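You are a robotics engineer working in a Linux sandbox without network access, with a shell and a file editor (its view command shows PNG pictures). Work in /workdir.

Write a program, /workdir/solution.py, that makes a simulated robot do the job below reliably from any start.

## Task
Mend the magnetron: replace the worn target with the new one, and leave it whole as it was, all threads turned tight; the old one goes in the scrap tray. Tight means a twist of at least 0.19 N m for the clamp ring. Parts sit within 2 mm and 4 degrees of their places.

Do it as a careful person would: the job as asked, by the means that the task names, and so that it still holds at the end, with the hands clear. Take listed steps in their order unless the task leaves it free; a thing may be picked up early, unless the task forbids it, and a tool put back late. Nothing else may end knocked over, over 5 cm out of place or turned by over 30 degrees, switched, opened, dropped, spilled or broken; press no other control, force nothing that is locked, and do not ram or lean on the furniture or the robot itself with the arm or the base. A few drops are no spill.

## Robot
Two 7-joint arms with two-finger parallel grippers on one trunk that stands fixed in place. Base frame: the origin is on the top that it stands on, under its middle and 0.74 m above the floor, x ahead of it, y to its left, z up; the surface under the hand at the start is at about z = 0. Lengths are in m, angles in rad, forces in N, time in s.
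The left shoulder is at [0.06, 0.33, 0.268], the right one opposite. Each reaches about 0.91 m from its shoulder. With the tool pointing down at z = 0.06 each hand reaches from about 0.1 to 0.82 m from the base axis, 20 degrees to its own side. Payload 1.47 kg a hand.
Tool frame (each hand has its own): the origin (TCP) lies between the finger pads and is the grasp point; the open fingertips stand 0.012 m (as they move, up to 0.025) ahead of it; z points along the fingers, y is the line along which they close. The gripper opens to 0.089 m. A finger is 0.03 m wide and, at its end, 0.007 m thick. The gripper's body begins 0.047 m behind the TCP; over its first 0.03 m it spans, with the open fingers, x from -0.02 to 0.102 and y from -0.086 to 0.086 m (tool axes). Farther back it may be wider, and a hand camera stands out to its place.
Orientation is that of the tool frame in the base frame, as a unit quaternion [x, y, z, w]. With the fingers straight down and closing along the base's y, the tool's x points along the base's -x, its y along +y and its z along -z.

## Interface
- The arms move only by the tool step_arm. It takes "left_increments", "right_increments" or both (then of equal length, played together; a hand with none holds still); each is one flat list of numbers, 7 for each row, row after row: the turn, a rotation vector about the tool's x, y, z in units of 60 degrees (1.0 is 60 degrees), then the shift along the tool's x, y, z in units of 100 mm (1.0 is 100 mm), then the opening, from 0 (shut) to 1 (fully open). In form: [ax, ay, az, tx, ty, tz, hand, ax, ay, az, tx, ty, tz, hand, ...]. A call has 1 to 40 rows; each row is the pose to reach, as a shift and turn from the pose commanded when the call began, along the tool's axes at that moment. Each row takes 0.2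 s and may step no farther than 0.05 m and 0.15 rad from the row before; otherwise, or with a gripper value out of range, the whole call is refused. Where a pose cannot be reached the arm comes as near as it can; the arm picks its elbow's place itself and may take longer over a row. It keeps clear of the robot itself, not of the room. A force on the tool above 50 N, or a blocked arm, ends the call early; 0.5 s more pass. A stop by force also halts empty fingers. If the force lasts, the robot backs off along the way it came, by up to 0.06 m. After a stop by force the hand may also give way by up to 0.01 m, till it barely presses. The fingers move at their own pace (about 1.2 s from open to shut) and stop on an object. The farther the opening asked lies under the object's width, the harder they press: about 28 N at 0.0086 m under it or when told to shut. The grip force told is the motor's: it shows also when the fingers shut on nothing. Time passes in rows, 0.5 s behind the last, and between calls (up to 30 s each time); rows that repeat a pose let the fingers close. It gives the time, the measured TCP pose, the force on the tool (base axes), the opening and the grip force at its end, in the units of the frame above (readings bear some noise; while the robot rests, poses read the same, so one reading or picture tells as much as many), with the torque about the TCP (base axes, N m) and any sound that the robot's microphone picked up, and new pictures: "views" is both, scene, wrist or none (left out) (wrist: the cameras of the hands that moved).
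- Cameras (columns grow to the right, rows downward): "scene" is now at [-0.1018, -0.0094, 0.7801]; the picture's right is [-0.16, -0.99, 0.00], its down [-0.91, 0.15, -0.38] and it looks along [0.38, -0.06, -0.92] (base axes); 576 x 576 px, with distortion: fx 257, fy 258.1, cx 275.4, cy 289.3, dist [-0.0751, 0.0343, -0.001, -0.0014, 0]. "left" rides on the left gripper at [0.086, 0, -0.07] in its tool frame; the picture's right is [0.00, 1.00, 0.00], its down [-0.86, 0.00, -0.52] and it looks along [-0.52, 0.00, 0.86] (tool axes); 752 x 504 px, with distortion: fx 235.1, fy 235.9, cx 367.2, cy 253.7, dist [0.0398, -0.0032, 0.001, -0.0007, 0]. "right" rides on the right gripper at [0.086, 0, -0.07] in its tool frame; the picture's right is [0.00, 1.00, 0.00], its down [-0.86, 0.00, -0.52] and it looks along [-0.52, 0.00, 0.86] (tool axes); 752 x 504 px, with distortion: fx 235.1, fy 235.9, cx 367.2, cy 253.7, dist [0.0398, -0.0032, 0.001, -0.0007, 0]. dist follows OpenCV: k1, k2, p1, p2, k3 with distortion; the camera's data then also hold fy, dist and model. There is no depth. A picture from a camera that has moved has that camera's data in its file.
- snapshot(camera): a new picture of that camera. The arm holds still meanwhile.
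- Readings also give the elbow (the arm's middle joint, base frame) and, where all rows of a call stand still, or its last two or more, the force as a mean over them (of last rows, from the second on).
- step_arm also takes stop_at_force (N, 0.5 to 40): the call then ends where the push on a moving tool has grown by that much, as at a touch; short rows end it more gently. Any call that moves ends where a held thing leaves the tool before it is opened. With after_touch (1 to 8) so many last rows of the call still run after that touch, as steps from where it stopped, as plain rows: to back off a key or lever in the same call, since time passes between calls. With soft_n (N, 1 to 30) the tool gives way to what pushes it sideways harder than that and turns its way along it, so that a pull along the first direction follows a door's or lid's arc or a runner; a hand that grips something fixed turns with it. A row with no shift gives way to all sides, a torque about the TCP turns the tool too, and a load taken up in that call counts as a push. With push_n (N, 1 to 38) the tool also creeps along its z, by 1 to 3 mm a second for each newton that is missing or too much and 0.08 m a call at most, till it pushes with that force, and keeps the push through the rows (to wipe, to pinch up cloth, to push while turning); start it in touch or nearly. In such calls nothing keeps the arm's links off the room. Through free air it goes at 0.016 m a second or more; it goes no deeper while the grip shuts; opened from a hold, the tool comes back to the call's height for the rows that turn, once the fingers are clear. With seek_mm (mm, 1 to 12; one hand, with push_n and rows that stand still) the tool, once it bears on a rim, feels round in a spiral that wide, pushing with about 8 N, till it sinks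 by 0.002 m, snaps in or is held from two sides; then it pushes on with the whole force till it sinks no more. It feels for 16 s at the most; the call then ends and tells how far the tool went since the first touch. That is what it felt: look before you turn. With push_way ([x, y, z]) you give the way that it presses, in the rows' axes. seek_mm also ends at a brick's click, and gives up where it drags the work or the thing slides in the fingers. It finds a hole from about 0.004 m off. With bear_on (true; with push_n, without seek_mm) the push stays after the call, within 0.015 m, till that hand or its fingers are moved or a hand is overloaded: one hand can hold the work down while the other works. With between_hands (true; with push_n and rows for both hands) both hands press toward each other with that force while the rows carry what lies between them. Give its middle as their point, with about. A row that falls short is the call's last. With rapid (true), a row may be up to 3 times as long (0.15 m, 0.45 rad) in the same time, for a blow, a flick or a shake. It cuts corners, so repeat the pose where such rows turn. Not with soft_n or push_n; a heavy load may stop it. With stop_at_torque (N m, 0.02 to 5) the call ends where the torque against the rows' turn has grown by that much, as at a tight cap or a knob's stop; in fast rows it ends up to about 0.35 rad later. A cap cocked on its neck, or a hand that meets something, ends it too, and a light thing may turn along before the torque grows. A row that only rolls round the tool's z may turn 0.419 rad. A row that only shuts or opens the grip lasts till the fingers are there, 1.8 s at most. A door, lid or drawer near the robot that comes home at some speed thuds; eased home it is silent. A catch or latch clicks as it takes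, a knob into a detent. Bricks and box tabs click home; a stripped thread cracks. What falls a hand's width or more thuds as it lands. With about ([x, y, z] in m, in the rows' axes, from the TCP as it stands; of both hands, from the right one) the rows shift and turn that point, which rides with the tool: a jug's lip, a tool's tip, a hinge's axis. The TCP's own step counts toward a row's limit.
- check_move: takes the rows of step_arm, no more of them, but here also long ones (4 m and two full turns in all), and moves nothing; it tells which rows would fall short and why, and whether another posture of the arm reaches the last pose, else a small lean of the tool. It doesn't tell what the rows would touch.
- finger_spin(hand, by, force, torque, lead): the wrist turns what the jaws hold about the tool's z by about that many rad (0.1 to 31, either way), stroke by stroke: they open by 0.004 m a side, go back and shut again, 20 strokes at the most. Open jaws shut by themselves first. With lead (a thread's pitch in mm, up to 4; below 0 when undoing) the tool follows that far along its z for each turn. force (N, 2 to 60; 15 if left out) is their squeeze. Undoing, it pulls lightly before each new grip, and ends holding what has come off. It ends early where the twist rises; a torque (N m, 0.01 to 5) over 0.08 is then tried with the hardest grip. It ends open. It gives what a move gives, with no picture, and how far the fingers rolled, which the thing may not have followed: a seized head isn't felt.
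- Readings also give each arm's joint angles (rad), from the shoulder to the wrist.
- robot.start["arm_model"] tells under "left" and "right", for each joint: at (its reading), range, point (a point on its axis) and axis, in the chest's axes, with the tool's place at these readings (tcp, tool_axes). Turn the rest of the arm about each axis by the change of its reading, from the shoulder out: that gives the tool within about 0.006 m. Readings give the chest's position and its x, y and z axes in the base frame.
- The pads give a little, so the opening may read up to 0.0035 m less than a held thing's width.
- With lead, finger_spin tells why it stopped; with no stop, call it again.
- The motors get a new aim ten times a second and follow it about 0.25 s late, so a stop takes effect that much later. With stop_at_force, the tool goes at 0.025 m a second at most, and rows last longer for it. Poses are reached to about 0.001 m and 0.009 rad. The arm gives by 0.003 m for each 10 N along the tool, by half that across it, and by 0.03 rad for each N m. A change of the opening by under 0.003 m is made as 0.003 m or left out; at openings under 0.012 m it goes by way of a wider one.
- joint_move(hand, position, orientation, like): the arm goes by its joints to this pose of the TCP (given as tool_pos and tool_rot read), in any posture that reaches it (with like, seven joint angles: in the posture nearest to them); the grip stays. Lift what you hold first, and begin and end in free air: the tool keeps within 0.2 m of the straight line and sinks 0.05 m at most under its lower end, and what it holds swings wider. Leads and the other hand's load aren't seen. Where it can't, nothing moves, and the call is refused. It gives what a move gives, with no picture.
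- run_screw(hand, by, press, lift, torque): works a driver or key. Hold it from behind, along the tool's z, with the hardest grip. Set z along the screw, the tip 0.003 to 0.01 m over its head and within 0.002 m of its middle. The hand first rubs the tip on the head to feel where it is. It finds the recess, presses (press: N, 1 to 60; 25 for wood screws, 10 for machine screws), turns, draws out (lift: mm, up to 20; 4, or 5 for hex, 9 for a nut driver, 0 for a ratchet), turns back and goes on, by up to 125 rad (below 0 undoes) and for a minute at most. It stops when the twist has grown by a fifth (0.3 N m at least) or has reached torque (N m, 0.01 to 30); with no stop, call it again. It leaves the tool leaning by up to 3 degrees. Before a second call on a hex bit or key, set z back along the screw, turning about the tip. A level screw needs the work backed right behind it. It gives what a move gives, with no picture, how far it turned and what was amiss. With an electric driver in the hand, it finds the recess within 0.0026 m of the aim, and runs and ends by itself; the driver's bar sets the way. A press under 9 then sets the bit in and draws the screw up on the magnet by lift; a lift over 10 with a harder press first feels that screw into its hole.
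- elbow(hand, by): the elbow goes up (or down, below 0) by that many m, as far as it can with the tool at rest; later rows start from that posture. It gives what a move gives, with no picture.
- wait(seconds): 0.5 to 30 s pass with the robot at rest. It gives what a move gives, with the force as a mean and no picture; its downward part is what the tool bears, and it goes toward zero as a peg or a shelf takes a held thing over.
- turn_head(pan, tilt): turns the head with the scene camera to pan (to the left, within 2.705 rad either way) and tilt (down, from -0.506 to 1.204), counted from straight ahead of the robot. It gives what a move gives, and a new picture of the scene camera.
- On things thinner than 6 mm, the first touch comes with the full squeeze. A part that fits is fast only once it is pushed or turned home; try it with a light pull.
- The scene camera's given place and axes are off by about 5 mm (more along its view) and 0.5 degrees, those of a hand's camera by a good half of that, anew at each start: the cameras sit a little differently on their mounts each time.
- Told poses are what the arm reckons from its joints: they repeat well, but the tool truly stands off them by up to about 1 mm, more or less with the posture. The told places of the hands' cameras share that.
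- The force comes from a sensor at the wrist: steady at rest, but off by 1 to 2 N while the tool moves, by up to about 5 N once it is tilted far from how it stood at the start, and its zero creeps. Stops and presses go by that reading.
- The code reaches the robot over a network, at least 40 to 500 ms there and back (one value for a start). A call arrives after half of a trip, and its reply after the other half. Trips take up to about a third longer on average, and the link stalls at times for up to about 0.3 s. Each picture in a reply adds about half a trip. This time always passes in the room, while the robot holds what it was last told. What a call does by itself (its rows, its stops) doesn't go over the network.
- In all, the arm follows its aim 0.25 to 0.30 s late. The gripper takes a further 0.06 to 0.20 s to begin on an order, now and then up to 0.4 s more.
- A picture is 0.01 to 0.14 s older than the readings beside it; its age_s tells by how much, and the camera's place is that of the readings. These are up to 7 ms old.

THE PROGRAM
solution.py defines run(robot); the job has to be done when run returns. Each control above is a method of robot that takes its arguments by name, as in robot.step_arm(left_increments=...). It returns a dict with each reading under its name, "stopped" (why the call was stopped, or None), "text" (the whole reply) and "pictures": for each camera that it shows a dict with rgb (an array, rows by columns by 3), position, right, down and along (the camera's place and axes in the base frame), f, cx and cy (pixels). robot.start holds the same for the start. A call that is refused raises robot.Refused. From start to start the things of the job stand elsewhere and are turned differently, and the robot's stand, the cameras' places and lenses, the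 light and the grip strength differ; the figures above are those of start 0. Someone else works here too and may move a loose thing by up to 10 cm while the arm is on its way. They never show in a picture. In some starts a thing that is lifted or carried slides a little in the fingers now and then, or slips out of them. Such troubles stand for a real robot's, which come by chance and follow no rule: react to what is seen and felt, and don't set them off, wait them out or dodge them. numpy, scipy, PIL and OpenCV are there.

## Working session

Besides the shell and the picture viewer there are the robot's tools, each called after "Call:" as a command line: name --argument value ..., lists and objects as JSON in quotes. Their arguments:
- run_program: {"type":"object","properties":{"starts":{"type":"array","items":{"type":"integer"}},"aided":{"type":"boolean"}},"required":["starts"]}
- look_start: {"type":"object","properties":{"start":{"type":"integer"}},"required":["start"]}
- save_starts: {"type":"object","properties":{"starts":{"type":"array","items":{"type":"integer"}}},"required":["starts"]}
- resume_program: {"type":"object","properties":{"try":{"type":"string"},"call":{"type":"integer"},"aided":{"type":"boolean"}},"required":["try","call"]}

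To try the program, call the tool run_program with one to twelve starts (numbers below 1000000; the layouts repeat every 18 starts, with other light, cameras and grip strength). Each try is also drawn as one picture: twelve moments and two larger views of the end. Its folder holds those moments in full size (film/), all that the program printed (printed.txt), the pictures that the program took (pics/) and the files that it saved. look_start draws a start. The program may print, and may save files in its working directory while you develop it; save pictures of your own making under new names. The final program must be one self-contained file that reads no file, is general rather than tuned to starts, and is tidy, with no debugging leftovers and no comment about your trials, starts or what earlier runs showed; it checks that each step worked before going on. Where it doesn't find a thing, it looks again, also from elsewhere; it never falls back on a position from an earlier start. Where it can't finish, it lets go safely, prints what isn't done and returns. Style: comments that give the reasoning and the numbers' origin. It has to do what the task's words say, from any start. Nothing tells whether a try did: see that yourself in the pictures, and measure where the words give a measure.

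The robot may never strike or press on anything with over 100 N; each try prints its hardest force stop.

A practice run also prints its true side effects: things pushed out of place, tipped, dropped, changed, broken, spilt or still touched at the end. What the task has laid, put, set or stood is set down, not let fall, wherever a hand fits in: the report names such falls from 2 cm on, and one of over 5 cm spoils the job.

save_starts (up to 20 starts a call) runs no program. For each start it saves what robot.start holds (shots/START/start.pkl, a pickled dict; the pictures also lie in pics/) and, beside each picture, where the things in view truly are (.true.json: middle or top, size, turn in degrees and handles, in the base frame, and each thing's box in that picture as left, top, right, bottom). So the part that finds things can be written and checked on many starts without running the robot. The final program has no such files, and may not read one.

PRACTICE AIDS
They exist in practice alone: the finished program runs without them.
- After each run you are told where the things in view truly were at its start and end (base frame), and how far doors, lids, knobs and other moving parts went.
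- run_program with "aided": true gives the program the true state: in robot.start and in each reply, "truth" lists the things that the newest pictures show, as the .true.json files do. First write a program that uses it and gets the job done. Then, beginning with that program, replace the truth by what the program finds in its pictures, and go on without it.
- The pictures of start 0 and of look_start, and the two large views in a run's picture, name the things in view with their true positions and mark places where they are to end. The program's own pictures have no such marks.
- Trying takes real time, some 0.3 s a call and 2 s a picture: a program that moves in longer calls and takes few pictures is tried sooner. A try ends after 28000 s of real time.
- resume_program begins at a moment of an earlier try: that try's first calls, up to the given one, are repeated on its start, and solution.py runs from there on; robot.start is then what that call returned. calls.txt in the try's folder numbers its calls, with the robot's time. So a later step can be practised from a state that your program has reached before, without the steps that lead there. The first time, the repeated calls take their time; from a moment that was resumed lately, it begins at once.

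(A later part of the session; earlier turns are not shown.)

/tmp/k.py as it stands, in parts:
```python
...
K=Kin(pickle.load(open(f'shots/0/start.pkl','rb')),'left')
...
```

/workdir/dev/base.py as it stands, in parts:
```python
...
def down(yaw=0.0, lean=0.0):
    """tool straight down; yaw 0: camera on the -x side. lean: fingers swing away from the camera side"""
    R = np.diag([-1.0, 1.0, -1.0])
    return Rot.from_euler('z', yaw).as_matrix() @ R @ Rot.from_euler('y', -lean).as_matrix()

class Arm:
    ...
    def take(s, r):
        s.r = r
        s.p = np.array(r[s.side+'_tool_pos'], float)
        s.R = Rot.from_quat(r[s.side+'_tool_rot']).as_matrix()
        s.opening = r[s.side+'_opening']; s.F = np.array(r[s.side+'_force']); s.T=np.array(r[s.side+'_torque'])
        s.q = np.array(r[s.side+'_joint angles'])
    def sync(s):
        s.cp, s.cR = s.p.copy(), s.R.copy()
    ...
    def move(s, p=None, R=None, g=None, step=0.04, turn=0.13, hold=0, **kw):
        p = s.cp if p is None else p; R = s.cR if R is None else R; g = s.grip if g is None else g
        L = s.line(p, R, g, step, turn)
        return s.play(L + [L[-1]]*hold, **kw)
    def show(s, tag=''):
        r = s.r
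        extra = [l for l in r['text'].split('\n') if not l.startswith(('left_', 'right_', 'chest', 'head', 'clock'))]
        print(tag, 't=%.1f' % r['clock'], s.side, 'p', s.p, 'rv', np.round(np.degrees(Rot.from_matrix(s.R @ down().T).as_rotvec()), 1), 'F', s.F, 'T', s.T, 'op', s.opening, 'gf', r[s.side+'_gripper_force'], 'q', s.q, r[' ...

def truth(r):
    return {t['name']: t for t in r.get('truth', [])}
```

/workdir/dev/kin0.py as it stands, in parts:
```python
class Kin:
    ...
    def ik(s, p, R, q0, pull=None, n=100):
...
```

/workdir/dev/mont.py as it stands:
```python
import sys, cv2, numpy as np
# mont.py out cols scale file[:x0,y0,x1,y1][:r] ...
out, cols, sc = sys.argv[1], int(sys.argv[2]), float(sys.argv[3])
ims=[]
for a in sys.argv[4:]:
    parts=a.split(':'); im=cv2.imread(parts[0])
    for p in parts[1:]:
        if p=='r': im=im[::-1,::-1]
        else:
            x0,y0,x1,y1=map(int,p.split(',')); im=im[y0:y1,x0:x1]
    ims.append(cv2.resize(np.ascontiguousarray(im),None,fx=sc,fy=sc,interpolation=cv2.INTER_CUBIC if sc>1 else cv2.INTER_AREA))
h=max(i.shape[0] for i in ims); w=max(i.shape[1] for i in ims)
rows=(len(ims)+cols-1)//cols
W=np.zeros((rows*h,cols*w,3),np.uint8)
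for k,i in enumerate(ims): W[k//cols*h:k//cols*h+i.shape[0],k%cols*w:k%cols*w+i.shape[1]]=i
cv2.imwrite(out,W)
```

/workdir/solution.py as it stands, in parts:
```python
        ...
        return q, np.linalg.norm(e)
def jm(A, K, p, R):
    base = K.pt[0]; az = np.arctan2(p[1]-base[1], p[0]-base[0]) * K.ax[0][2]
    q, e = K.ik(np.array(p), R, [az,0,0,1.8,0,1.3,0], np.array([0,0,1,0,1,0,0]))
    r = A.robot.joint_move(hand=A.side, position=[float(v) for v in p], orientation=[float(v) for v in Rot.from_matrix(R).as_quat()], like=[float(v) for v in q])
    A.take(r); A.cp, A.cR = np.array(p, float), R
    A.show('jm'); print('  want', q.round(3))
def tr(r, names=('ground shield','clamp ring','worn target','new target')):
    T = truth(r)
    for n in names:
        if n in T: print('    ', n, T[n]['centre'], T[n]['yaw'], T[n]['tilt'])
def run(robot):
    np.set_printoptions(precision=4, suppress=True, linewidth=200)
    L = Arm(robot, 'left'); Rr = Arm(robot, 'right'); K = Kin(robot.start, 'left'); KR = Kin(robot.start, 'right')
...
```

View /tmp/a.png

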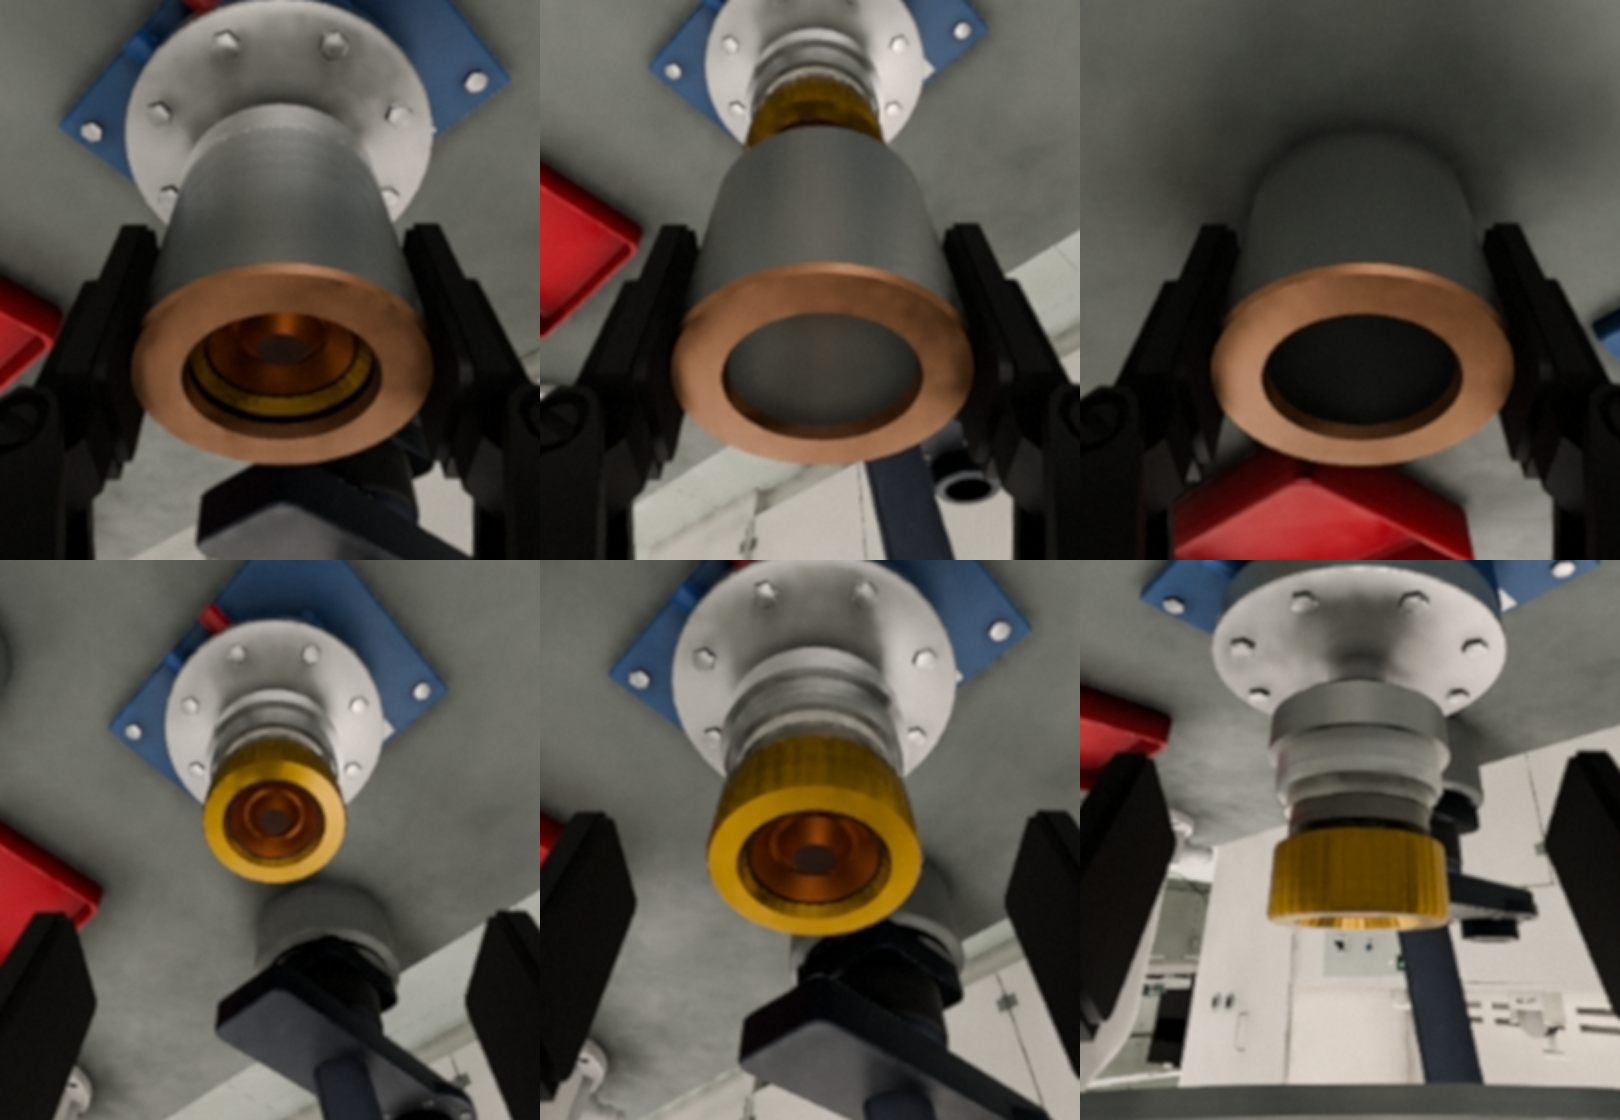

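```bash
cd /workdir; python3 - <<'EOF'
s=open('dev/base.py').read()
i=s.index('    def show'); j=s.index('def truth')
s=s[:i]+'''    def show(s, tag='', q=False):
        r = s.r
        extra = [l[:260] for l in r['text'].split('\\n') if not l.startswith(('left_', 'right_', 'chest', 'head', 'clock', 'left joints', 'right joints'))]
        yaw = np.degrees(np.arctan2(-s.R[1, 0], -s.R[0, 0]))
        print(tag, 't=%.1f' % r['clock'], s.side[0], (s.p*1000).round(1), 'yaw %.1f' % yaw, 'tilt', np.degrees(s.R[:2, 2]).round(1), 'F', s.F, 'T', s.T, 'op', s.opening, 'gf', r[s.side+'_gripper_force'], s.q if q else '', *extra)

'''+s[j:]+'''
def jm(A, K, p, R):
    base = K.pt[0]; az = np.arctan2(p[1]-base[1], p[0]-base[0]) * K.ax[0][2]
    q, e = K.ik(np.array(p), R, [az,0,0,1.8,0,1.3,0], np.array([0,0,1,0,1,0,0]))
    r = A.robot.joint_move(hand=A.side, position=[float(v) for v in p], orientation=[float(v) for v in Rot.from_matrix(R).as_quat()], like=[float(v) for v in q])
    A.take(r); A.cp, A.cR = np.array(p, float), R
    A.show('jm', True)
def tr(r, names=('ground shield','clamp ring','worn target','new target')):
    T = truth(r)
    print('    ', *[f"{n}: {T[n]['centre']} {T[n]['yaw']} {T[n]['tilt']};" for n in names if n in T])
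np.set_printoptions(precision=4, suppress=True, linewidth=200)
'''
open('dev/base.py','w').write(s)
EOF
cat > dev/e3.py <<'EOF'
def run(robot):
    L = Arm(robot, 'left')
    M = np.array([0.15, -0.1, 0.0]); Y = lambda a: down(np.radians(a))
    L.move(M+[0,0,0.2], Y(90))
    z = 0.137
    L.move(M+[0,0,z], g=0.06/0.0887); L.show()
    L.move(g=0.035/0.0887, hold=1); L.show('grip')
    for a in (92, 94, 96, 98, 100, 105, 110, 120, 150, 180):
        r = L.move(R=Y(a), hold=1, views='wrist' if a in (100, 180) else 'none'); L.show('turn'); tr(r, ['clamp ring'])
    L.move(g=0.06/0.0887); L.move(R=Y(135), turn=0.4)
    for k in range(8):
        r = robot.finger_spin(hand='left', by=-3.14, lead=-1.5); L.take(r); L.sync(); L.show('spin')
        r = robot.snapshot(camera='left'); tr(r, ['clamp ring', 'worn target'])
        if L.opening < 0.051: break
EOF
cat dev/base.py dev/kin0.py dev/e3.py > solution.py
```

```text
(no output)
```

Call:
resume_program --try "003_start0" --call 49 --aided true

```text
start 0: the program ran to its end; ended at 348 s after 31 calls; force stops 0; side effects: none; picture: runs/004_start0/film.png
truly, at the start (base frame, m): new target middle [0.273, -0.216, 0.023], turned -113.0 degrees; clamp ring middle [0.15, -0.1, 0.121], turned -90.0 degrees; ground shield middle [0.15, -0.1, 0.11], turned -90.0 degrees; worn target middle [0.15, -0.1, 0.123], turned -90.0 degrees; scrap top [0.19, 0.14, 0.004], turned -90.0 degrees; target rest middle [0.27, -0.215, 0.009], turned -113.0 degrees; leaflet middle [0.487, -0.003, 0.133], turned -85.0 degrees; scrap tray middle [0.19, 0.14, 0.011], turned -90.0 degrees
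truly, at the end (base frame, m): new target middle [0.273, -0.216, 0.023], turned -113.0 degrees; clamp ring middle [0.15, -0.1, 0.124], turned 92.0 degrees; ground shield middle [0.291, -0.003, 0.025], turned -90.0 degrees; worn target middle [0.15, -0.1, 0.123], turned -90.0 degrees; scrap top [0.19, 0.14, 0.004], turned -90.0 degrees; target rest middle [0.27, -0.215, 0.009], turned -113.0 degrees; scrap tray middle [0.19, 0.14, 0.011], turned -90.0 degrees; leaflet middle [0.487, -0.003, 0.133], turned -85.0 degrees
 T [ 0.05  0.02 -0.18] op 0.0487 gf 27.9 
     clamp ring: [0.15, -0.1, 0.121] -71.0 0;
turn t=112.6 l [151.  -99.6 137.5] yaw 119.9 tilt [-0.2  0.1] F [ 2.4 -0.8  0.1] T [ 0.03  0.01 -0.04] op 0.0487 gf 28.1 
     clamp ring: [0.15, -0.1, 0.121] -61.0 0;
turn t=114.6 l [151.2 -99.2 137.5] yaw 150.0 tilt [-0.2  0.1] F [4.  2.7 2.5] T [ 0.04  0.01 -0.04] op 0.0487 gf 27.7 
     clamp ring: [0.15, -0.1, 0.121] -30.0 0;
turn t=116.7 l [151.2 -98.9 137.6] yaw 179.9 tilt [-0.1  0. ] F [3.8 2.7 2.6] T [ 0.05 -0.05 -0.04] op 0.0487 gf 28.5 
     clamp ring: [0.15, -0.1, 0.121] -1.0 0;
spin t=143.4 l [150.3 -98.7 137.8] yaw 135.3 tilt [0.  0.1] F [-0.2 -0.2  0.1] T [ 0.02 -0.05  0.  ] op 0.0731 gf 0.0  fingers rolled: -3.142 strokes: 3
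     clamp ring: [0.15, -0.1, 0.122] 179.0 0; worn target: [0.15, -0.1, 0.123] -90.0 0;
spin t=167.3 l [150.7 -98.9 138.7] yaw 135.3 tilt [ 0. -0.] F [ 0.  -0.1  0.1] T [0.01 0.   0.  ] op 0.0731 gf 0.1  fingers rolled: -3.142 strokes: 3
     clamp ring: [0.15, -0.1, 0.122] -1.0 0; worn target: [0.15, -0.1, 0.123] -90.0 0;
spin t=191.2 l [150.7 -98.9 139.1] yaw 135.3 tilt [0.2 0.2] F [0. 0. 0.] T [-0.01 -0.01  0.  ] op 0.0731 gf 0.1  fingers rolled: -3.142 strokes: 3
     clamp ring: [0.15, -0.1, 0.123] 179.0 0; worn target: [0.15, -0.1, 0.123] -90.0 0;
spin t=215.1 l [150.6 -98.9 139.9] yaw 135.4 tilt [0.2 0.2] F [-0.1 -0.1 -0.1] T [ 0.01 -0.02  0.  ] op 0.0731 gf 0.0  fingers rolled: -3.142 strokes: 3
     clamp ring: [0.15, -0.1, 0.123] -1.0 0; worn target: [0.15, -0.1, 0.123] -90.0 0;
spin t=239.2 l [150.7 -99.1 140.4] yaw 135.5 tilt [0.4 0.3] F [-0.1  0.1  0. ] T [-0.02 -0.01  0.01] op 0.0731 gf 0.1  fingers rolled: -3.142 strokes: 3
     clamp ring: [0.15, -0.1, 0.124] 179.0 0; worn target: [0.15, -0.1, 0.123] -90.0 0;
spin t=273.5 l [150.6 -99.1 142.1] yaw 134.4 tilt [0.8 0.4] F [-0.1  0.   0.1] T [ 0.   -0.01  0.01] op 0.0728 gf 0.1  fingers rolled: -3.142 strokes: 4
     clamp ring: [0.15, -0.1, 0.124] -31.0 0; worn target: [0.15, -0.1, 0.123] -90.0 0;
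spin t=306.8 l [150.5 -98.8 142.4] yaw 132.8 tilt [0.5 0.4] F [-0.2 -0.1 -0.1] T [ 0.01 -0.03  0.  ] op 0.0719 gf 0.0  fingers rolled: -3.142 strokes: 4
     clamp ring: [0.15, -0.1, 0.124] 92.0 0; worn target: [0.15, -0.1, 0.123] -90.0 0;
spin t=347.7 l [150.8 -99.  142.7] yaw 129.0 tilt [0.2 0.5] F [-0.1  0.2 -0.1] T [-0.04 -0.02  0.  ] op 0.0728 gf 0.0  fingers rolled: -3.142 strokes: 5
     clamp ring: [0.15, -0.1, 0.124] 92.0 0; worn target: [0.15, -0.1, 0.123] -90.0 0;
```

```bash
cd /workdir; head -22 runs/004_start0/printed.txt | cut -c1-200; ls runs/004_start0/pics | grep png | tr '\n' ' '; cat runs/004_start0/calls.txt | tail -20 | tr '\n' ';'
```

```text
 t=100.6 l [ 149.5 -100.1  136.7] yaw 89.8 tilt [-0.1  0.2] F [-0.1 -0.4  0. ] T [ 0.03 -0.01  0.  ] op 0.0603 gf 0.1 
grip t=102.2 l [150.6 -99.5 137.4] yaw 90.0 tilt [0.1 0.2] F [2.5 0.  0.9] T [ 0.03 -0.06  0.02] op 0.0487 gf 27.2 
turn t=103.5 l [150.6 -99.7 137.4] yaw 91.5 tilt [0.2 0.3] F [2.4 1.4 0.7] T [ 0.02 -0.02 -0.33] op 0.0487 gf 28.3 
     clamp ring: [0.15, -0.1, 0.121] -89.0 0;
turn t=104.8 l [150.6 -99.7 137.4] yaw 93.3 tilt [0.1 0.2] F [ 2.3 -0.7  0.1] T [ 0.04  0.01 -0.34] op 0.0487 gf 27.7 
     clamp ring: [0.15, -0.1, 0.121] -87.0 0;
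turn t=106.0 l [150.7 -99.7 137.4] yaw 95.2 tilt [0.1 0.2] F [ 2.3 -0.8  0.1] T [ 0.06 -0.01 -0.34] op 0.0487 gf 28.3 
     clamp ring: [0.15, -0.1, 0.121] -85.0 0;
turn t=107.3 l [150.7 -99.7 137.4] yaw 97.4 tilt [-0.   0.2] F [ 2.3 -0.5  0.1] T [ 0.01 -0.01 -0.33] op 0.0487 gf 27.5 
     clamp ring: [0.15, -0.1, 0.121] -83.0 0;
turn t=108.5 l [150.7 -99.7 137.4] yaw 99.5 tilt [-0.   0.2] F [ 2.4 -0.7  0. ] T [ 0.03 -0.01 -0.29] op 0.0487 gf 28.0 
     clamp ring: [0.15, -0.1, 0.121] -81.0 0;
turn t=110.0 l [150.8 -99.7 137.4] yaw 105.0 tilt [-0.   0.2] F [ 2.4 -0.7  0.1] T [ 0.03  0.02 -0.22] op 0.0487 gf 27.5 
     clamp ring: [0.15, -0.1, 0.121] -76.0 0;
turn t=111.2 l [150.9 -99.6 137.4] yaw 110.0 tilt [-0.   0.2] F [ 2.5 -0.9  0. ] T [ 0.05  0.02 -0.18] op 0.0487 gf 27.9 
     clamp ring: [0.15, -0.1, 0.121] -71.0 0;
turn t=112.6 l [151.  -99.6 137.5] yaw 119.9 tilt [-0.2  0.1] F [ 2.4 -0.8  0.1] T [ 0.03  0.01 -0.04] op 0.0487 gf 28.1 
     clamp ring: [0.15, -0.1, 0.121] -61.0 0;
turn t=114.6 l [151.2 -99.2 137.5] yaw 150.0 tilt [-0.2  0.1] F [4.  2.7 2.5] T [ 0.04  0.01 -0.04] op 0.0487 gf 27.7 
     clamp ring: [0.15, -0.1, 0.121] -30.0 0;
turn t=116.7 l [151.2 -98.9 137.6] yaw 179.9 tilt [-0.1  0. ] F [3.8 2.7 2.6] T [ 0.05 -0.05 -0.04] op 0.0487 gf 28.5 
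     clamp ring: [0.15, -0.1, 0.121] -1.0 0;
075_left.png 081_left.png 087_left.png 090_left.png 093_left.png 096_left.png 099_left.png 102_left.png 105_left.png 108_left.png 61 114.6 s step_arm;62 116.7 s step_arm;63 118.7 s step_arm;64 120.0 s step_arm;65 143.4 s finger_spin;66 143.8 s snapshot;67 167.3 s finger_spin;68 167.6 s snapshot;69 191.2 s finger_spin;70 191.6 s snapshot;71 215.1 s finger_spin;72 215.5 s snapshot;73 239.2 s finger_spin;74 239.5 s snapshot;75 273.5 s finger_spin;76 273.8 s snapshot;77 306.8 s finger_spin;78 307.1 s snapshot;79 347.7 s finger_spin;80 348.0 s snapshot;
```

```bash
cd /workdir; P=runs/004_start0/pics; python3 dev/mont.py /tmp/a.png 3 2 $P/087_left.png:230,190,500,420 $P/102_left.png:230,190,500,420 $P/108_left.png:230,190,500,420
```

```text
(no output)
```

View /tmp/a.png

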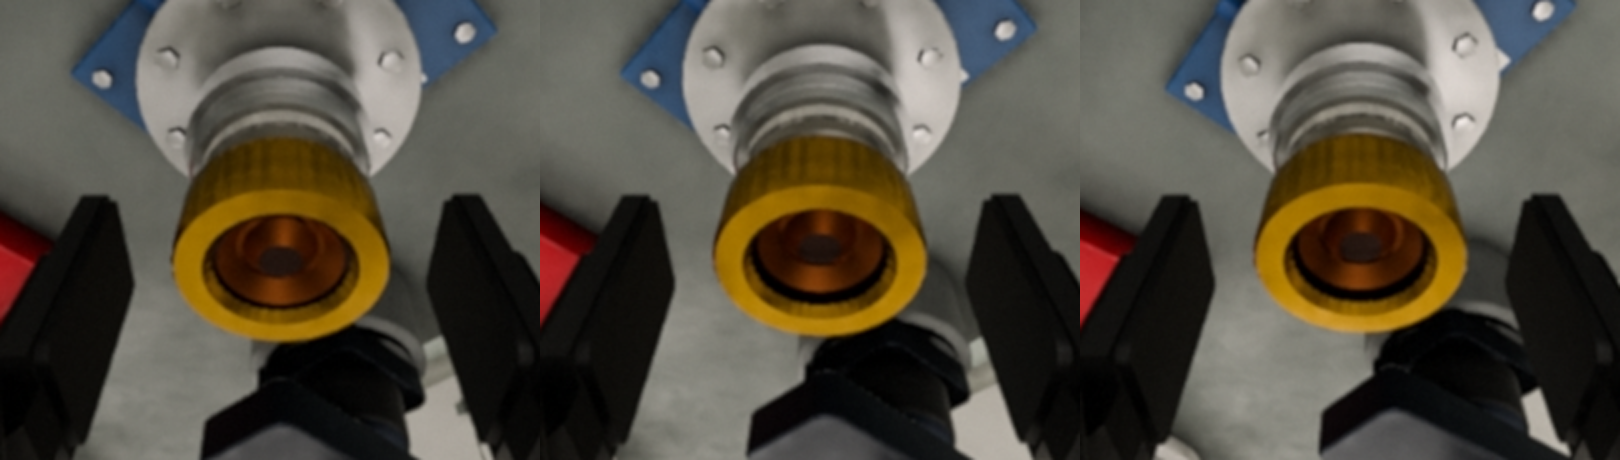

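```bash
cd /workdir; cat > dev/e4.py <<'EOF'
def run(robot):
    L = Arm(robot, 'left')
    M = np.array([0.1506, -0.0993, 0.0]); Y = lambda a: down(np.radians(a))
    z = 0.1400
    done=False
    for k in range(4):
        L.move(M+[0,0,z], Y(75), g=0.06/0.0887, turn=0.14); 
        L.move(g=0.035/0.0887, hold=1); L.show('grip')
        L.move(L.cp+[0,0,0.0015], hold=1); L.show('pull')
        for a in range(90, 196, 15):
            r = L.move(L.cp+[0,0,0.001/24], R=Y(a), hold=1, views='wrist'); L.show('turn'); tr(r, ['clamp ring'])
        z0 = L.p[2]
        r = L.move(L.cp+[0,0,0.003], hold=1, step=0.001, views='wrist'); L.show('lift'); tr(r, ['clamp ring'])
        if L.F[2] > -3: done=True; break
        L.move(L.cp-[0,0,0.0045]); L.move(g=0.06/0.0887); z += 0.00033
    if done:
        for k in range(6):
            r = L.move(L.cp+[0,0,0.003], hold=1); L.show('lift')
        r = L.move(M+[0,0,0.2], Y(135), views='wrist'); L.show(); tr(r)
EOF
cat dev/base.py dev/kin0.py dev/e4.py > solution.py
```

```text
(no output)
```

Call:
resume_program --try "004_start0" --call 74 --aided true

```text
start 0: the program ran to its end; ended at 272 s after 19 calls; force stops 0; side effects: mg ring is still touched; picture: runs/005_start0/film.png
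truly, at the start (base frame, m): new target middle [0.273, -0.216, 0.023], turned -113.0 degrees; clamp ring middle [0.15, -0.1, 0.121], turned -90.0 degrees; ground shield middle [0.15, -0.1, 0.11], turned -90.0 degrees; worn target middle [0.15, -0.1, 0.123], turned -90.0 degrees; scrap top [0.19, 0.14, 0.004], turned -90.0 degrees; target rest middle [0.27, -0.215, 0.009], turned -113.0 degrees; leaflet middle [0.487, -0.003, 0.133], turned -85.0 degrees; scrap tray middle [0.19, 0.14, 0.011], turned -90.0 degrees
truly, at the end (base frame, m): clamp ring middle [0.15, -0.1, 0.184], turned -121.0 degrees; ground shield middle [0.291, -0.003, 0.025], turned -90.0 degrees; worn target middle [0.15, -0.1, 0.123], turned -90.0 degrees; scrap top [0.19, 0.14, 0.004], turned -90.0 degrees; target rest middle [0.27, -0.215, 0.009], turned -113.0 degrees; scrap tray middle [0.19, 0.14, 0.011], turned -90.0 degrees; leaflet middle [0.487, -0.003, 0.133], turned -85.0 degrees
0.2 tilt [0.1 0.1] F [ 0.1 -0.8 -3. ] T [0.   0.01 0.01] op 0.0484 gf 28.0 
     clamp ring: [0.15, -0.1, 0.124] -166.0 0;
turn t=248.7 l [150.8 -99.4 140.3] yaw 105.0 tilt [0.1 0.1] F [ 0.1 -0.6 -3.1] T [ 0.   -0.01  0.  ] op 0.0484 gf 27.7 
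     clamp ring: [0.15, -0.1, 0.124] -151.0 0;
turn t=250.5 l [151.  -99.3 140.3] yaw 120.1 tilt [-0.1  0.1] F [ 0.  -0.5 -3.1] T [ 0.   -0.01  0.  ] op 0.0484 gf 28.2 
     clamp ring: [0.15, -0.1, 0.124] -136.0 0;
turn t=252.3 l [151.1 -99.3 140.3] yaw 135.0 tilt [-0.1  0. ] F [ 0.1 -0.5 -3. ] T [-0.01 -0.02  0.  ] op 0.0484 gf 27.7 
     clamp ring: [0.15, -0.1, 0.124] -121.0 0;
turn t=254.1 l [151.1 -99.2 140.4] yaw 150.1 tilt [-0.1  0. ] F [ 0.1 -0.6 -3.1] T [ 0.01 -0.01  0.01] op 0.0484 gf 27.7 
     clamp ring: [0.15, -0.1, 0.124] -106.0 0;
turn t=255.9 l [151.1 -99.3 140.2] yaw 165.2 tilt [-0.1 -0.1] F [ 0.1 -0.3 -3.1] T [-0.01 -0.02  0.  ] op 0.0484 gf 28.1 
     clamp ring: [0.15, -0.1, 0.124] -91.0 0;
turn t=257.7 l [150.8 -99.1 140.9] yaw -179.9 tilt [ 0.  -0.1] F [ 0.3  0.  -0.7] T [ 0.02 -0.01  0.01] op 0.0484 gf 27.9 
     clamp ring: [0.15, -0.1, 0.125] -76.0 0;
turn t=259.5 l [150.8 -99.  140.7] yaw -164.8 tilt [ 0.  -0.1] F [-0.1  0.  -0.7] T [ 0.01 -0.03  0.  ] op 0.0484 gf 28.2 
     clamp ring: [0.15, -0.1, 0.125] -61.0 0;
lift t=261.5 l [150.8 -99.3 144.4] yaw -164.8 tilt [ 0.  -0.1] F [ 0.   0.  -0.8] T [-0.01  0.01  0.  ] op 0.0484 gf 28.2 
     clamp ring: [0.15, -0.1, 0.128] -61.0 0;
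lift t=262.9 l [151.  -99.1 147.3] yaw -164.8 tilt [ 0.  -0.1] F [-0.1  0.  -0.7] T [-0.01 -0.01  0.  ] op 0.0484 gf 28.0 
lift t=264.2 l [150.9 -99.1 150.1] yaw -164.8 tilt [ 0.  -0.1] F [-0.1  0.  -0.8] T [-0.01 -0.02  0.  ] op 0.0484 gf 28.3 
lift t=265.4 l [150.6 -99.8 153.2] yaw -164.8 tilt [ 0.  -0.2] F [-0.2 -0.1 -0.8] T [ 0.01 -0.02  0.  ] op 0.0484 gf 28.1 
lift t=266.7 l [150.4 -99.6 156.4] yaw -164.8 tilt [ 0.  -0.2] F [ 0.  -0.1 -0.6] T [0. 0. 0.] op 0.0484 gf 28.4 
lift t=267.9 l [150.5 -99.6 159.3] yaw -164.8 tilt [ 0.  -0.1] F [-0.2 -0.2 -0.8] T [ 0.01 -0.03  0.  ] op 0.0484 gf 27.9 
lift t=269.1 l [150.2 -99.  162.1] yaw -164.8 tilt [ 0.  -0.1] F [-0.1 -0.1 -0.7] T [ 0.01 -0.02  0.  ] op 0.0484 gf 28.2 
 t=271.8 l [150.9 -99.6 199.8] yaw 135.3 tilt [-0.  -0.1] F [-0.1 -0.1 -0.7] T [ 0.   -0.01  0.  ] op 0.0484 gf 27.4 
     ground shield: [0.291, -0.003, 0.025] -90.0 0; clamp ring: [0.15, -0.1, 0.184] -121.0 0; worn target: [0.15, -0.1, 0.123] -90.0 0; new target: [0.273, -0.216, 0.023] -113.0 0;
```

```bash
cd /workdir; cat runs/005_start0/printed.txt | cut -c1-170 | paste -sd' ' | sed 's/ \(turn\|grip\|pull\|lift\) t/\n\1 t/g' | sed 's/  */ /g' | head -30
```

```text
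grip t=244.0 l [150.6 -99.3 140.2] yaw 75.2 tilt [0.4 0. ] F [ 0.1 -0.2 0.3] T [ 0. -0.01 0.01] op 0.0484 gf 28.2 
pull t=245.2 l [150.6 -99.3 140.2] yaw 75.3 tilt [0.4 0. ] F [ 0.2 -1.1 -2.7] T [-0.05 -0.03 0.02] op 0.0484 gf 28.1 
turn t=246.8 l [150.7 -99.4 140.2] yaw 90.2 tilt [0.1 0.1] F [ 0.1 -0.8 -3. ] T [0. 0.01 0.01] op 0.0484 gf 28.0 clamp ring: [0.15, -0.1, 0.124] -166.0 0;
turn t=248.7 l [150.8 -99.4 140.3] yaw 105.0 tilt [0.1 0.1] F [ 0.1 -0.6 -3.1] T [ 0. -0.01 0. ] op 0.0484 gf 27.7 clamp ring: [0.15, -0.1, 0.124] -151.0 0;
turn t=250.5 l [151. -99.3 140.3] yaw 120.1 tilt [-0.1 0.1] F [ 0. -0.5 -3.1] T [ 0. -0.01 0. ] op 0.0484 gf 28.2 clamp ring: [0.15, -0.1, 0.124] -136.0 0;
turn t=252.3 l [151.1 -99.3 140.3] yaw 135.0 tilt [-0.1 0. ] F [ 0.1 -0.5 -3. ] T [-0.01 -0.02 0. ] op 0.0484 gf 27.7 clamp ring: [0.15, -0.1, 0.124] -121.0 0;
turn t=254.1 l [151.1 -99.2 140.4] yaw 150.1 tilt [-0.1 0. ] F [ 0.1 -0.6 -3.1] T [ 0.01 -0.01 0.01] op 0.0484 gf 27.7 clamp ring: [0.15, -0.1, 0.124] -106.0 0;
turn t=255.9 l [151.1 -99.3 140.2] yaw 165.2 tilt [-0.1 -0.1] F [ 0.1 -0.3 -3.1] T [-0.01 -0.02 0. ] op 0.0484 gf 28.1 clamp ring: [0.15, -0.1, 0.124] -91.0 0;
turn t=257.7 l [150.8 -99.1 140.9] yaw -179.9 tilt [ 0. -0.1] F [ 0.3 0. -0.7] T [ 0.02 -0.01 0.01] op 0.0484 gf 27.9 clamp ring: [0.15, -0.1, 0.125] -76.0 0;
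turn t=259.5 l [150.8 -99. 140.7] yaw -164.8 tilt [ 0. -0.1] F [-0.1 0. -0.7] T [ 0.01 -0.03 0. ] op 0.0484 gf 28.2 clamp ring: [0.15, -0.1, 0.125] -61.0 0;
lift t=261.5 l [150.8 -99.3 144.4] yaw -164.8 tilt [ 0. -0.1] F [ 0. 0. -0.8] T [-0.01 0.01 0. ] op 0.0484 gf 28.2 clamp ring: [0.15, -0.1, 0.128] -61.0 0;
lift t=262.9 l [151. -99.1 147.3] yaw -164.8 tilt [ 0. -0.1] F [-0.1 0. -0.7] T [-0.01 -0.01 0. ] op 0.0484 gf 28.0 
lift t=264.2 l [150.9 -99.1 150.1] yaw -164.8 tilt [ 0. -0.1] F [-0.1 0. -0.8] T [-0.01 -0.02 0. ] op 0.0484 gf 28.3 
lift t=265.4 l [150.6 -99.8 153.2] yaw -164.8 tilt [ 0. -0.2] F [-0.2 -0.1 -0.8] T [ 0.01 -0.02 0. ] op 0.0484 gf 28.1 
lift t=266.7 l [150.4 -99.6 156.4] yaw -164.8 tilt [ 0. -0.2] F [ 0. -0.1 -0.6] T [0. 0. 0.] op 0.0484 gf 28.4 
lift t=267.9 l [150.5 -99.6 159.3] yaw -164.8 tilt [ 0. -0.1] F [-0.2 -0.2 -0.8] T [ 0.01 -0.03 0. ] op 0.0484 gf 27.9 
lift t=269.1 l [150.2 -99. 162.1] yaw -164.8 tilt [ 0. -0.1] F [-0.1 -0.1 -0.7] T [ 0.01 -0.02 0. ] op 0.0484 gf 28.2 t=271.8 l [150.9 -99.6 199.8] yaw 135.3 tilt [-0. -0.1] F [-0.1 -0.1 -0.7] T [ 0. -0.01 0. ] op 0.0484 gf 27.4 ground shield: [0.291, -0.003, 0.025] -90.0 0; clamp ring: [0.15, -0.1, 0.184] -121.0 0; worn target: [0.15, -0.1, 0.123] -90.0 0; new target: [0.273, -0.216, 0.023]
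```

```bash
cd /workdir; cat > dev/e5.py <<'EOF'
def run(robot):
    L = Arm(robot, 'left')
    M = np.array([0.1508, -0.0993, 0.0]); Y = lambda a: down(np.radians(a)); W=lambda w: w/0.0887
    L.cR = Y(135); L.grip = W(0.035)
    P = np.array([0.29, 0.09, 0])
    L.move(P+[0,0,0.2]); L.move(P+[0,0,0.032]); 
    r = L.move(P+[0,0,0.015], step=0.001, stop_at_force=3, views='wrist'); L.show('down'); tr(r)
    L.move(g=W(0.07)); r=L.move(P+[0,0,0.1], views='wrist'); tr(r); L.move(P+[0,0,0.2])
    def side():
        L.move(M+[0,0,0.2], views='wrist')
        L.move(M+[0.04,-0.04,0.2], down(np.radians(135), 0.45), g=1)
        L.move(M+[0.02,-0.02,0.10], views='wrist')
        L.move(M+[0.04,-0.04,0.2]); L.move(M+[0,0,0.2], Y(135))
    side()
    L.move(M+[0,0,0.155], g=W(0.05), views='wrist'); 
    L.move(M+[0,0,0.15], g=W(0.0395), hold=2)
    r = L.move(M+[0,0,0.135], step=0.001, stop_at_force=3, views='wrist'); L.show('rim'); tr(r)
    L.move(L.cp+[0,0,0.001], g=W(0.046), hold=1); L.show()
    r=L.move(g=W(0.028), hold=1, views='wrist'); L.show('grip'); tr(r)
    r=L.move(L.cp+[0,0,0.002], hold=1); L.show('lift')
    r=L.move(L.cp+[0,0,0.004], hold=1); L.show('lift')
    r=L.move(M+[0,0,0.2], views='wrist'); L.show(); tr(r)
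    T = np.array([0.20, 0.14, 0])
    L.move(T+[0,0,0.2], Y(160)); L.show('tray', True); L.move(T+[0,0,0.04], views='wrist')
    r = L.move(T+[0,0,0.02], step=0.001, stop_at_force=3, views='wrist'); L.show('down', True); tr(r)
    L.move(g=W(0.055)); r=L.move(T+[0,0,0.2], views='wrist'); tr(r)
    L.move(M+[0,0,0.2], Y(135))
    side()
    N = np.array([0.2735, -0.2155, 0])
    L.move(N+[0,0,0.2], Y(90)); L.move(N+[0,0,0.1], views='wrist'); L.move(N+[0,0,0.047], g=W(0.06), views='wrist')
    r=L.move(g=W(0.028), hold=1, views='wrist'); L.show('grip'); tr(r)
    r=L.move(N+[0,0,0.1], views='wrist'); L.show(); tr(r)
    L.move(N+[0,0,0.2]); r=L.move(M+[0,0,0.2], Y(135), views='wrist'); L.show(); tr(r)
    r=L.move(M+[0,0,0.155], views='wrist'); L.show(); tr(r)
EOF
cat dev/base.py dev/kin0.py dev/e5.py > solution.py; tail -1 runs/005_start0/calls.txt
```

```text
93 271.8 s step_arm
```

Call:
resume_program --try "005_start0" --call 93 --aided true

```text
start 0: the program ran to its end; ended at 341 s after 38 calls; force stops 0; side effects: mg target is still touched; picture: runs/006_start0/film.png
truly, at the start (base frame, m): new target middle [0.273, -0.216, 0.023], turned -113.0 degrees; clamp ring middle [0.15, -0.1, 0.121], turned -90.0 degrees; ground shield middle [0.15, -0.1, 0.11], turned -90.0 degrees; worn target middle [0.15, -0.1, 0.123], turned -90.0 degrees; scrap top [0.19, 0.14, 0.004], turned -90.0 degrees; target rest middle [0.27, -0.215, 0.009], turned -113.0 degrees; leaflet middle [0.487, -0.003, 0.133], turned -85.0 degrees; scrap tray middle [0.19, 0.14, 0.011], turned -90.0 degrees
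truly, at the end (base frame, m): new target middle [0.151, -0.101, 0.132], turned -69.0 degrees; clamp ring middle [0.289, 0.089, 0.009], turned -121.0 degrees; ground shield middle [0.291, -0.003, 0.025], turned -90.0 degrees; worn target middle [0.2, 0.138, 0.009], turned -65.0 degrees; scrap top [0.19, 0.14, 0.004], turned -90.0 degrees; target rest middle [0.27, -0.215, 0.009], turned -113.0 degrees; scrap tray middle [0.19, 0.14, 0.011], turned -90.0 degrees; leaflet middle [0.487, -0.003, 0.133], turned -85.0 degrees
ft t=304.4 l [150.4 -98.8 151.4] yaw 135.0 tilt [-0.3  0.1] F [-0.2  0.1 -0.8] T [-0.01 -0.02  0.  ] op 0.0377 gf 22.9 
 t=305.8 l [150.3 -98.7 200. ] yaw 135.0 tilt [-0.4  0.2] F [-0.2  0.  -0.8] T [ 0.   -0.03  0.01] op 0.0377 gf 23.2 
     ground shield: [0.291, -0.003, 0.025] -90.0 0; clamp ring: [0.289, 0.089, 0.009] -121.0 0; worn target: [0.15, -0.1, 0.178] -90.0 0; new target: [0.273, -0.216, 0.023] -113.0 0;
tray t=308.2 l [199.5 140.3 199.7] yaw 159.7 tilt [-0.2  0. ] F [-0.2  0.  -0.8] T [ 0.01 -0.04  0.  ] op 0.0377 gf 22.8 [ 0.628 -0.885  0.267  2.794  0.22   1.225  0.37 ]
down t=313.1 l [200.7 139.6  31.2] yaw 159.6 tilt [ 0.1 -0.1] F [-0.2  0.   0.4] T [ 0.04 -0.01  0.01] op 0.0377 gf 23.1 [ 0.639 -0.347  0.412  3.061  0.339  0.421  0.361] stopped in row 11 (left hand): the force on the tool changed by as much as was asked; the commanded pose now lies on the row's line, as far along as the tool got
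     ground shield: [0.291, -0.003, 0.025] -90.0 0; clamp ring: [0.289, 0.089, 0.009] -121.0 0; worn target: [0.2, 0.138, 0.009] -65.0 0; new target: [0.273, -0.216, 0.023] -113.0 0;
     ground shield: [0.291, -0.003, 0.025] -90.0 0; clamp ring: [0.289, 0.089, 0.009] -121.0 0; worn target: [0.2, 0.138, 0.009] -65.0 0; new target: [0.273, -0.216, 0.023] -113.0 0;
grip t=334.0 l [ 274.6 -215.6   46.3] yaw 90.3 tilt [0.2 0.1] F [-0.3 -0.1  0.3] T [ 0.01 -0.05  0.  ] op 0.0377 gf 25.1 
     ground shield: [0.291, -0.003, 0.025] -90.0 0; clamp ring: [0.289, 0.089, 0.009] -121.0 0; worn target: [0.2, 0.138, 0.009] -65.0 0; new target: [0.274, -0.216, 0.023] -114.0 0;
 t=335.6 l [ 274.8 -215.3   99.8] yaw 90.3 tilt [0.2 0.1] F [-0.3 -0.1 -1.2] T [ 0.01 -0.05  0.  ] op 0.0377 gf 25.0 
     ground shield: [0.291, -0.003, 0.025] -90.0 0; clamp ring: [0.289, 0.089, 0.009] -121.0 0; worn target: [0.2, 0.138, 0.009] -65.0 0; new target: [0.274, -0.216, 0.077] -114.0 0;
 t=339.4 l [152.3 -98.7 199.3] yaw 135.2 tilt [ 0.2 -0.2] F [-0.5  0.3 -1.2] T [-0.05 -0.07  0.01] op 0.0377 gf 25.3 
     ground shield: [0.291, -0.003, 0.025] -90.0 0; clamp ring: [0.289, 0.089, 0.009] -121.0 0; worn target: [0.2, 0.138, 0.009] -65.0 0; new target: [0.152, -0.1, 0.177] -69.0 0;
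 t=340.8 l [ 151.7 -100.3  154.7] yaw 135.1 tilt [ 0.2 -0.2] F [-0.3 -0.3 -0.9] T [ 0.04 -0.04  0.01] op 0.0377 gf 24.8 
     ground shield: [0.291, -0.003, 0.025] -90.0 0; clamp ring: [0.289, 0.089, 0.009] -121.0 0; worn target: [0.2, 0.138, 0.009] -65.0 0; new target: [0.151, -0.101, 0.132] -69.0 1;
```

```bash
cd /workdir; cat runs/006_start0/printed.txt | cut -c1-200 | sed 's/stopped in row.*//' | head -14;  ls runs/006_start0/pics | grep png | tr '\n' ' '; tail -1 runs/006_start0/calls.txt
```

```text
down t=278.3 l [289.6  90.4  25.5] yaw 135.3 tilt [ 0.2 -0.1] F [0.  0.1 0.2] T [-0.01  0.01  0.  ] op 0.0484 gf 27.6  
     ground shield: [0.291, -0.003, 0.025] -90.0 0; clamp ring: [0.289, 0.089, 0.009] -121.0 0; worn target: [0.15, -0.1, 0.123] -90.0 0; new target: [0.273, -0.216, 0.023] -113.0 0;
     ground shield: [0.291, -0.003, 0.025] -90.0 0; clamp ring: [0.289, 0.089, 0.009] -121.0 0; worn target: [0.15, -0.1, 0.123] -90.0 0; new target: [0.273, -0.216, 0.023] -113.0 0;
rim t=298.4 l [150.5 -98.8 144. ] yaw 135.0 tilt [-0.3  0.1] F [-0.2  0.2  0.4] T [ 0.   -0.01  0.01] op 0.0397 gf 0.4  
     ground shield: [0.291, -0.003, 0.025] -90.0 0; clamp ring: [0.289, 0.089, 0.009] -121.0 0; worn target: [0.15, -0.1, 0.123] -90.0 0; new target: [0.273, -0.216, 0.023] -113.0 0;
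 t=299.8 l [150.6 -98.9 145.3] yaw 135.0 tilt [-0.3  0.1] F [-0.1  0.1  0.2] T [-0.01 -0.03  0.01] op 0.0464 gf 0.0 
grip t=301.7 l [150.6 -98.9 145.2] yaw 135.0 tilt [-0.3  0.1] F [-0.3  0.   0.2] T [-0.01 -0.04  0.  ] op 0.0377 gf 22.8 
     ground shield: [0.291, -0.003, 0.025] -90.0 0; clamp ring: [0.289, 0.089, 0.009] -121.0 0; worn target: [0.15, -0.1, 0.123] -90.0 0; new target: [0.273, -0.216, 0.023] -113.0 0;
lift t=303.1 l [150.3 -98.5 147. ] yaw 135.0 tilt [-0.3  0.1] F [ 0.   0.  -0.8] T [0.01 0.   0.  ] op 0.0377 gf 23.3 
lift t=304.4 l [150.4 -98.8 151.4] yaw 135.0 tilt [-0.3  0.1] F [-0.2  0.1 -0.8] T [-0.01 -0.02  0.  ] op 0.0377 gf 22.9 
 t=305.8 l [150.3 -98.7 200. ] yaw 135.0 tilt [-0.4  0.2] F [-0.2  0.  -0.8] T [ 0.   -0.03  0.01] op 0.0377 gf 23.2 
     ground shield: [0.291, -0.003, 0.025] -90.0 0; clamp ring: [0.289, 0.089, 0.009] -121.0 0; worn target: [0.15, -0.1, 0.178] -90.0 0; new target: [0.273, -0.216, 0.023] -113.0 0;
tray t=308.2 l [199.5 140.3 199.7] yaw 159.7 tilt [-0.2  0. ] F [-0.2  0.  -0.8] T [ 0.01 -0.04  0.  ] op 0.0377 gf 22.8 [ 0.628 -0.885  0.267  2.794  0.22   1.225  0.37 ]
down t=313.1 l [200.7 139.6  31.2] yaw 159.6 tilt [ 0.1 -0.1] F [-0.2  0.   0.4] T [ 0.04 -0.01  0.01] op 0.0377 gf 23.1 [ 0.639 -0.347  0.412  3.061  0.339  0.421  0.361] 
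124_left.png 127_left.png 129_left.png 132_left.png 134_left.png 137_left.png 139_left.png 142_left.png 145_left.png 147_left.png 148_left.png 151_left.png 153_left.png 155_left.png 159_left.png 160_left.png 162_left.png 163_left.png 165_left.png 166_left.png 131 340.8 s step_arm
```

```bash
cd /workdir; P=runs/006_start0/pics; C=240,170,490,400; python3 dev/mont.py /tmp/a.png 4 1.6 $P/129_left.png:240,120,490,350 $P/132_left.png:240,270,490,500 $P/139_left.png:$C $P/151_left.png:240,120,490,350 $P/153_left.png:240,120,490,350 $P/155_left.png:240,270,490,500 $P/159_left.png:240,120,490,350 $P/160_left.png:$C $P/163_left.png:$C $P/166_left.png:$C $P/127_left.png:240,120,490,350 $P/124_left.png:$C
```

```text
(no output)
```

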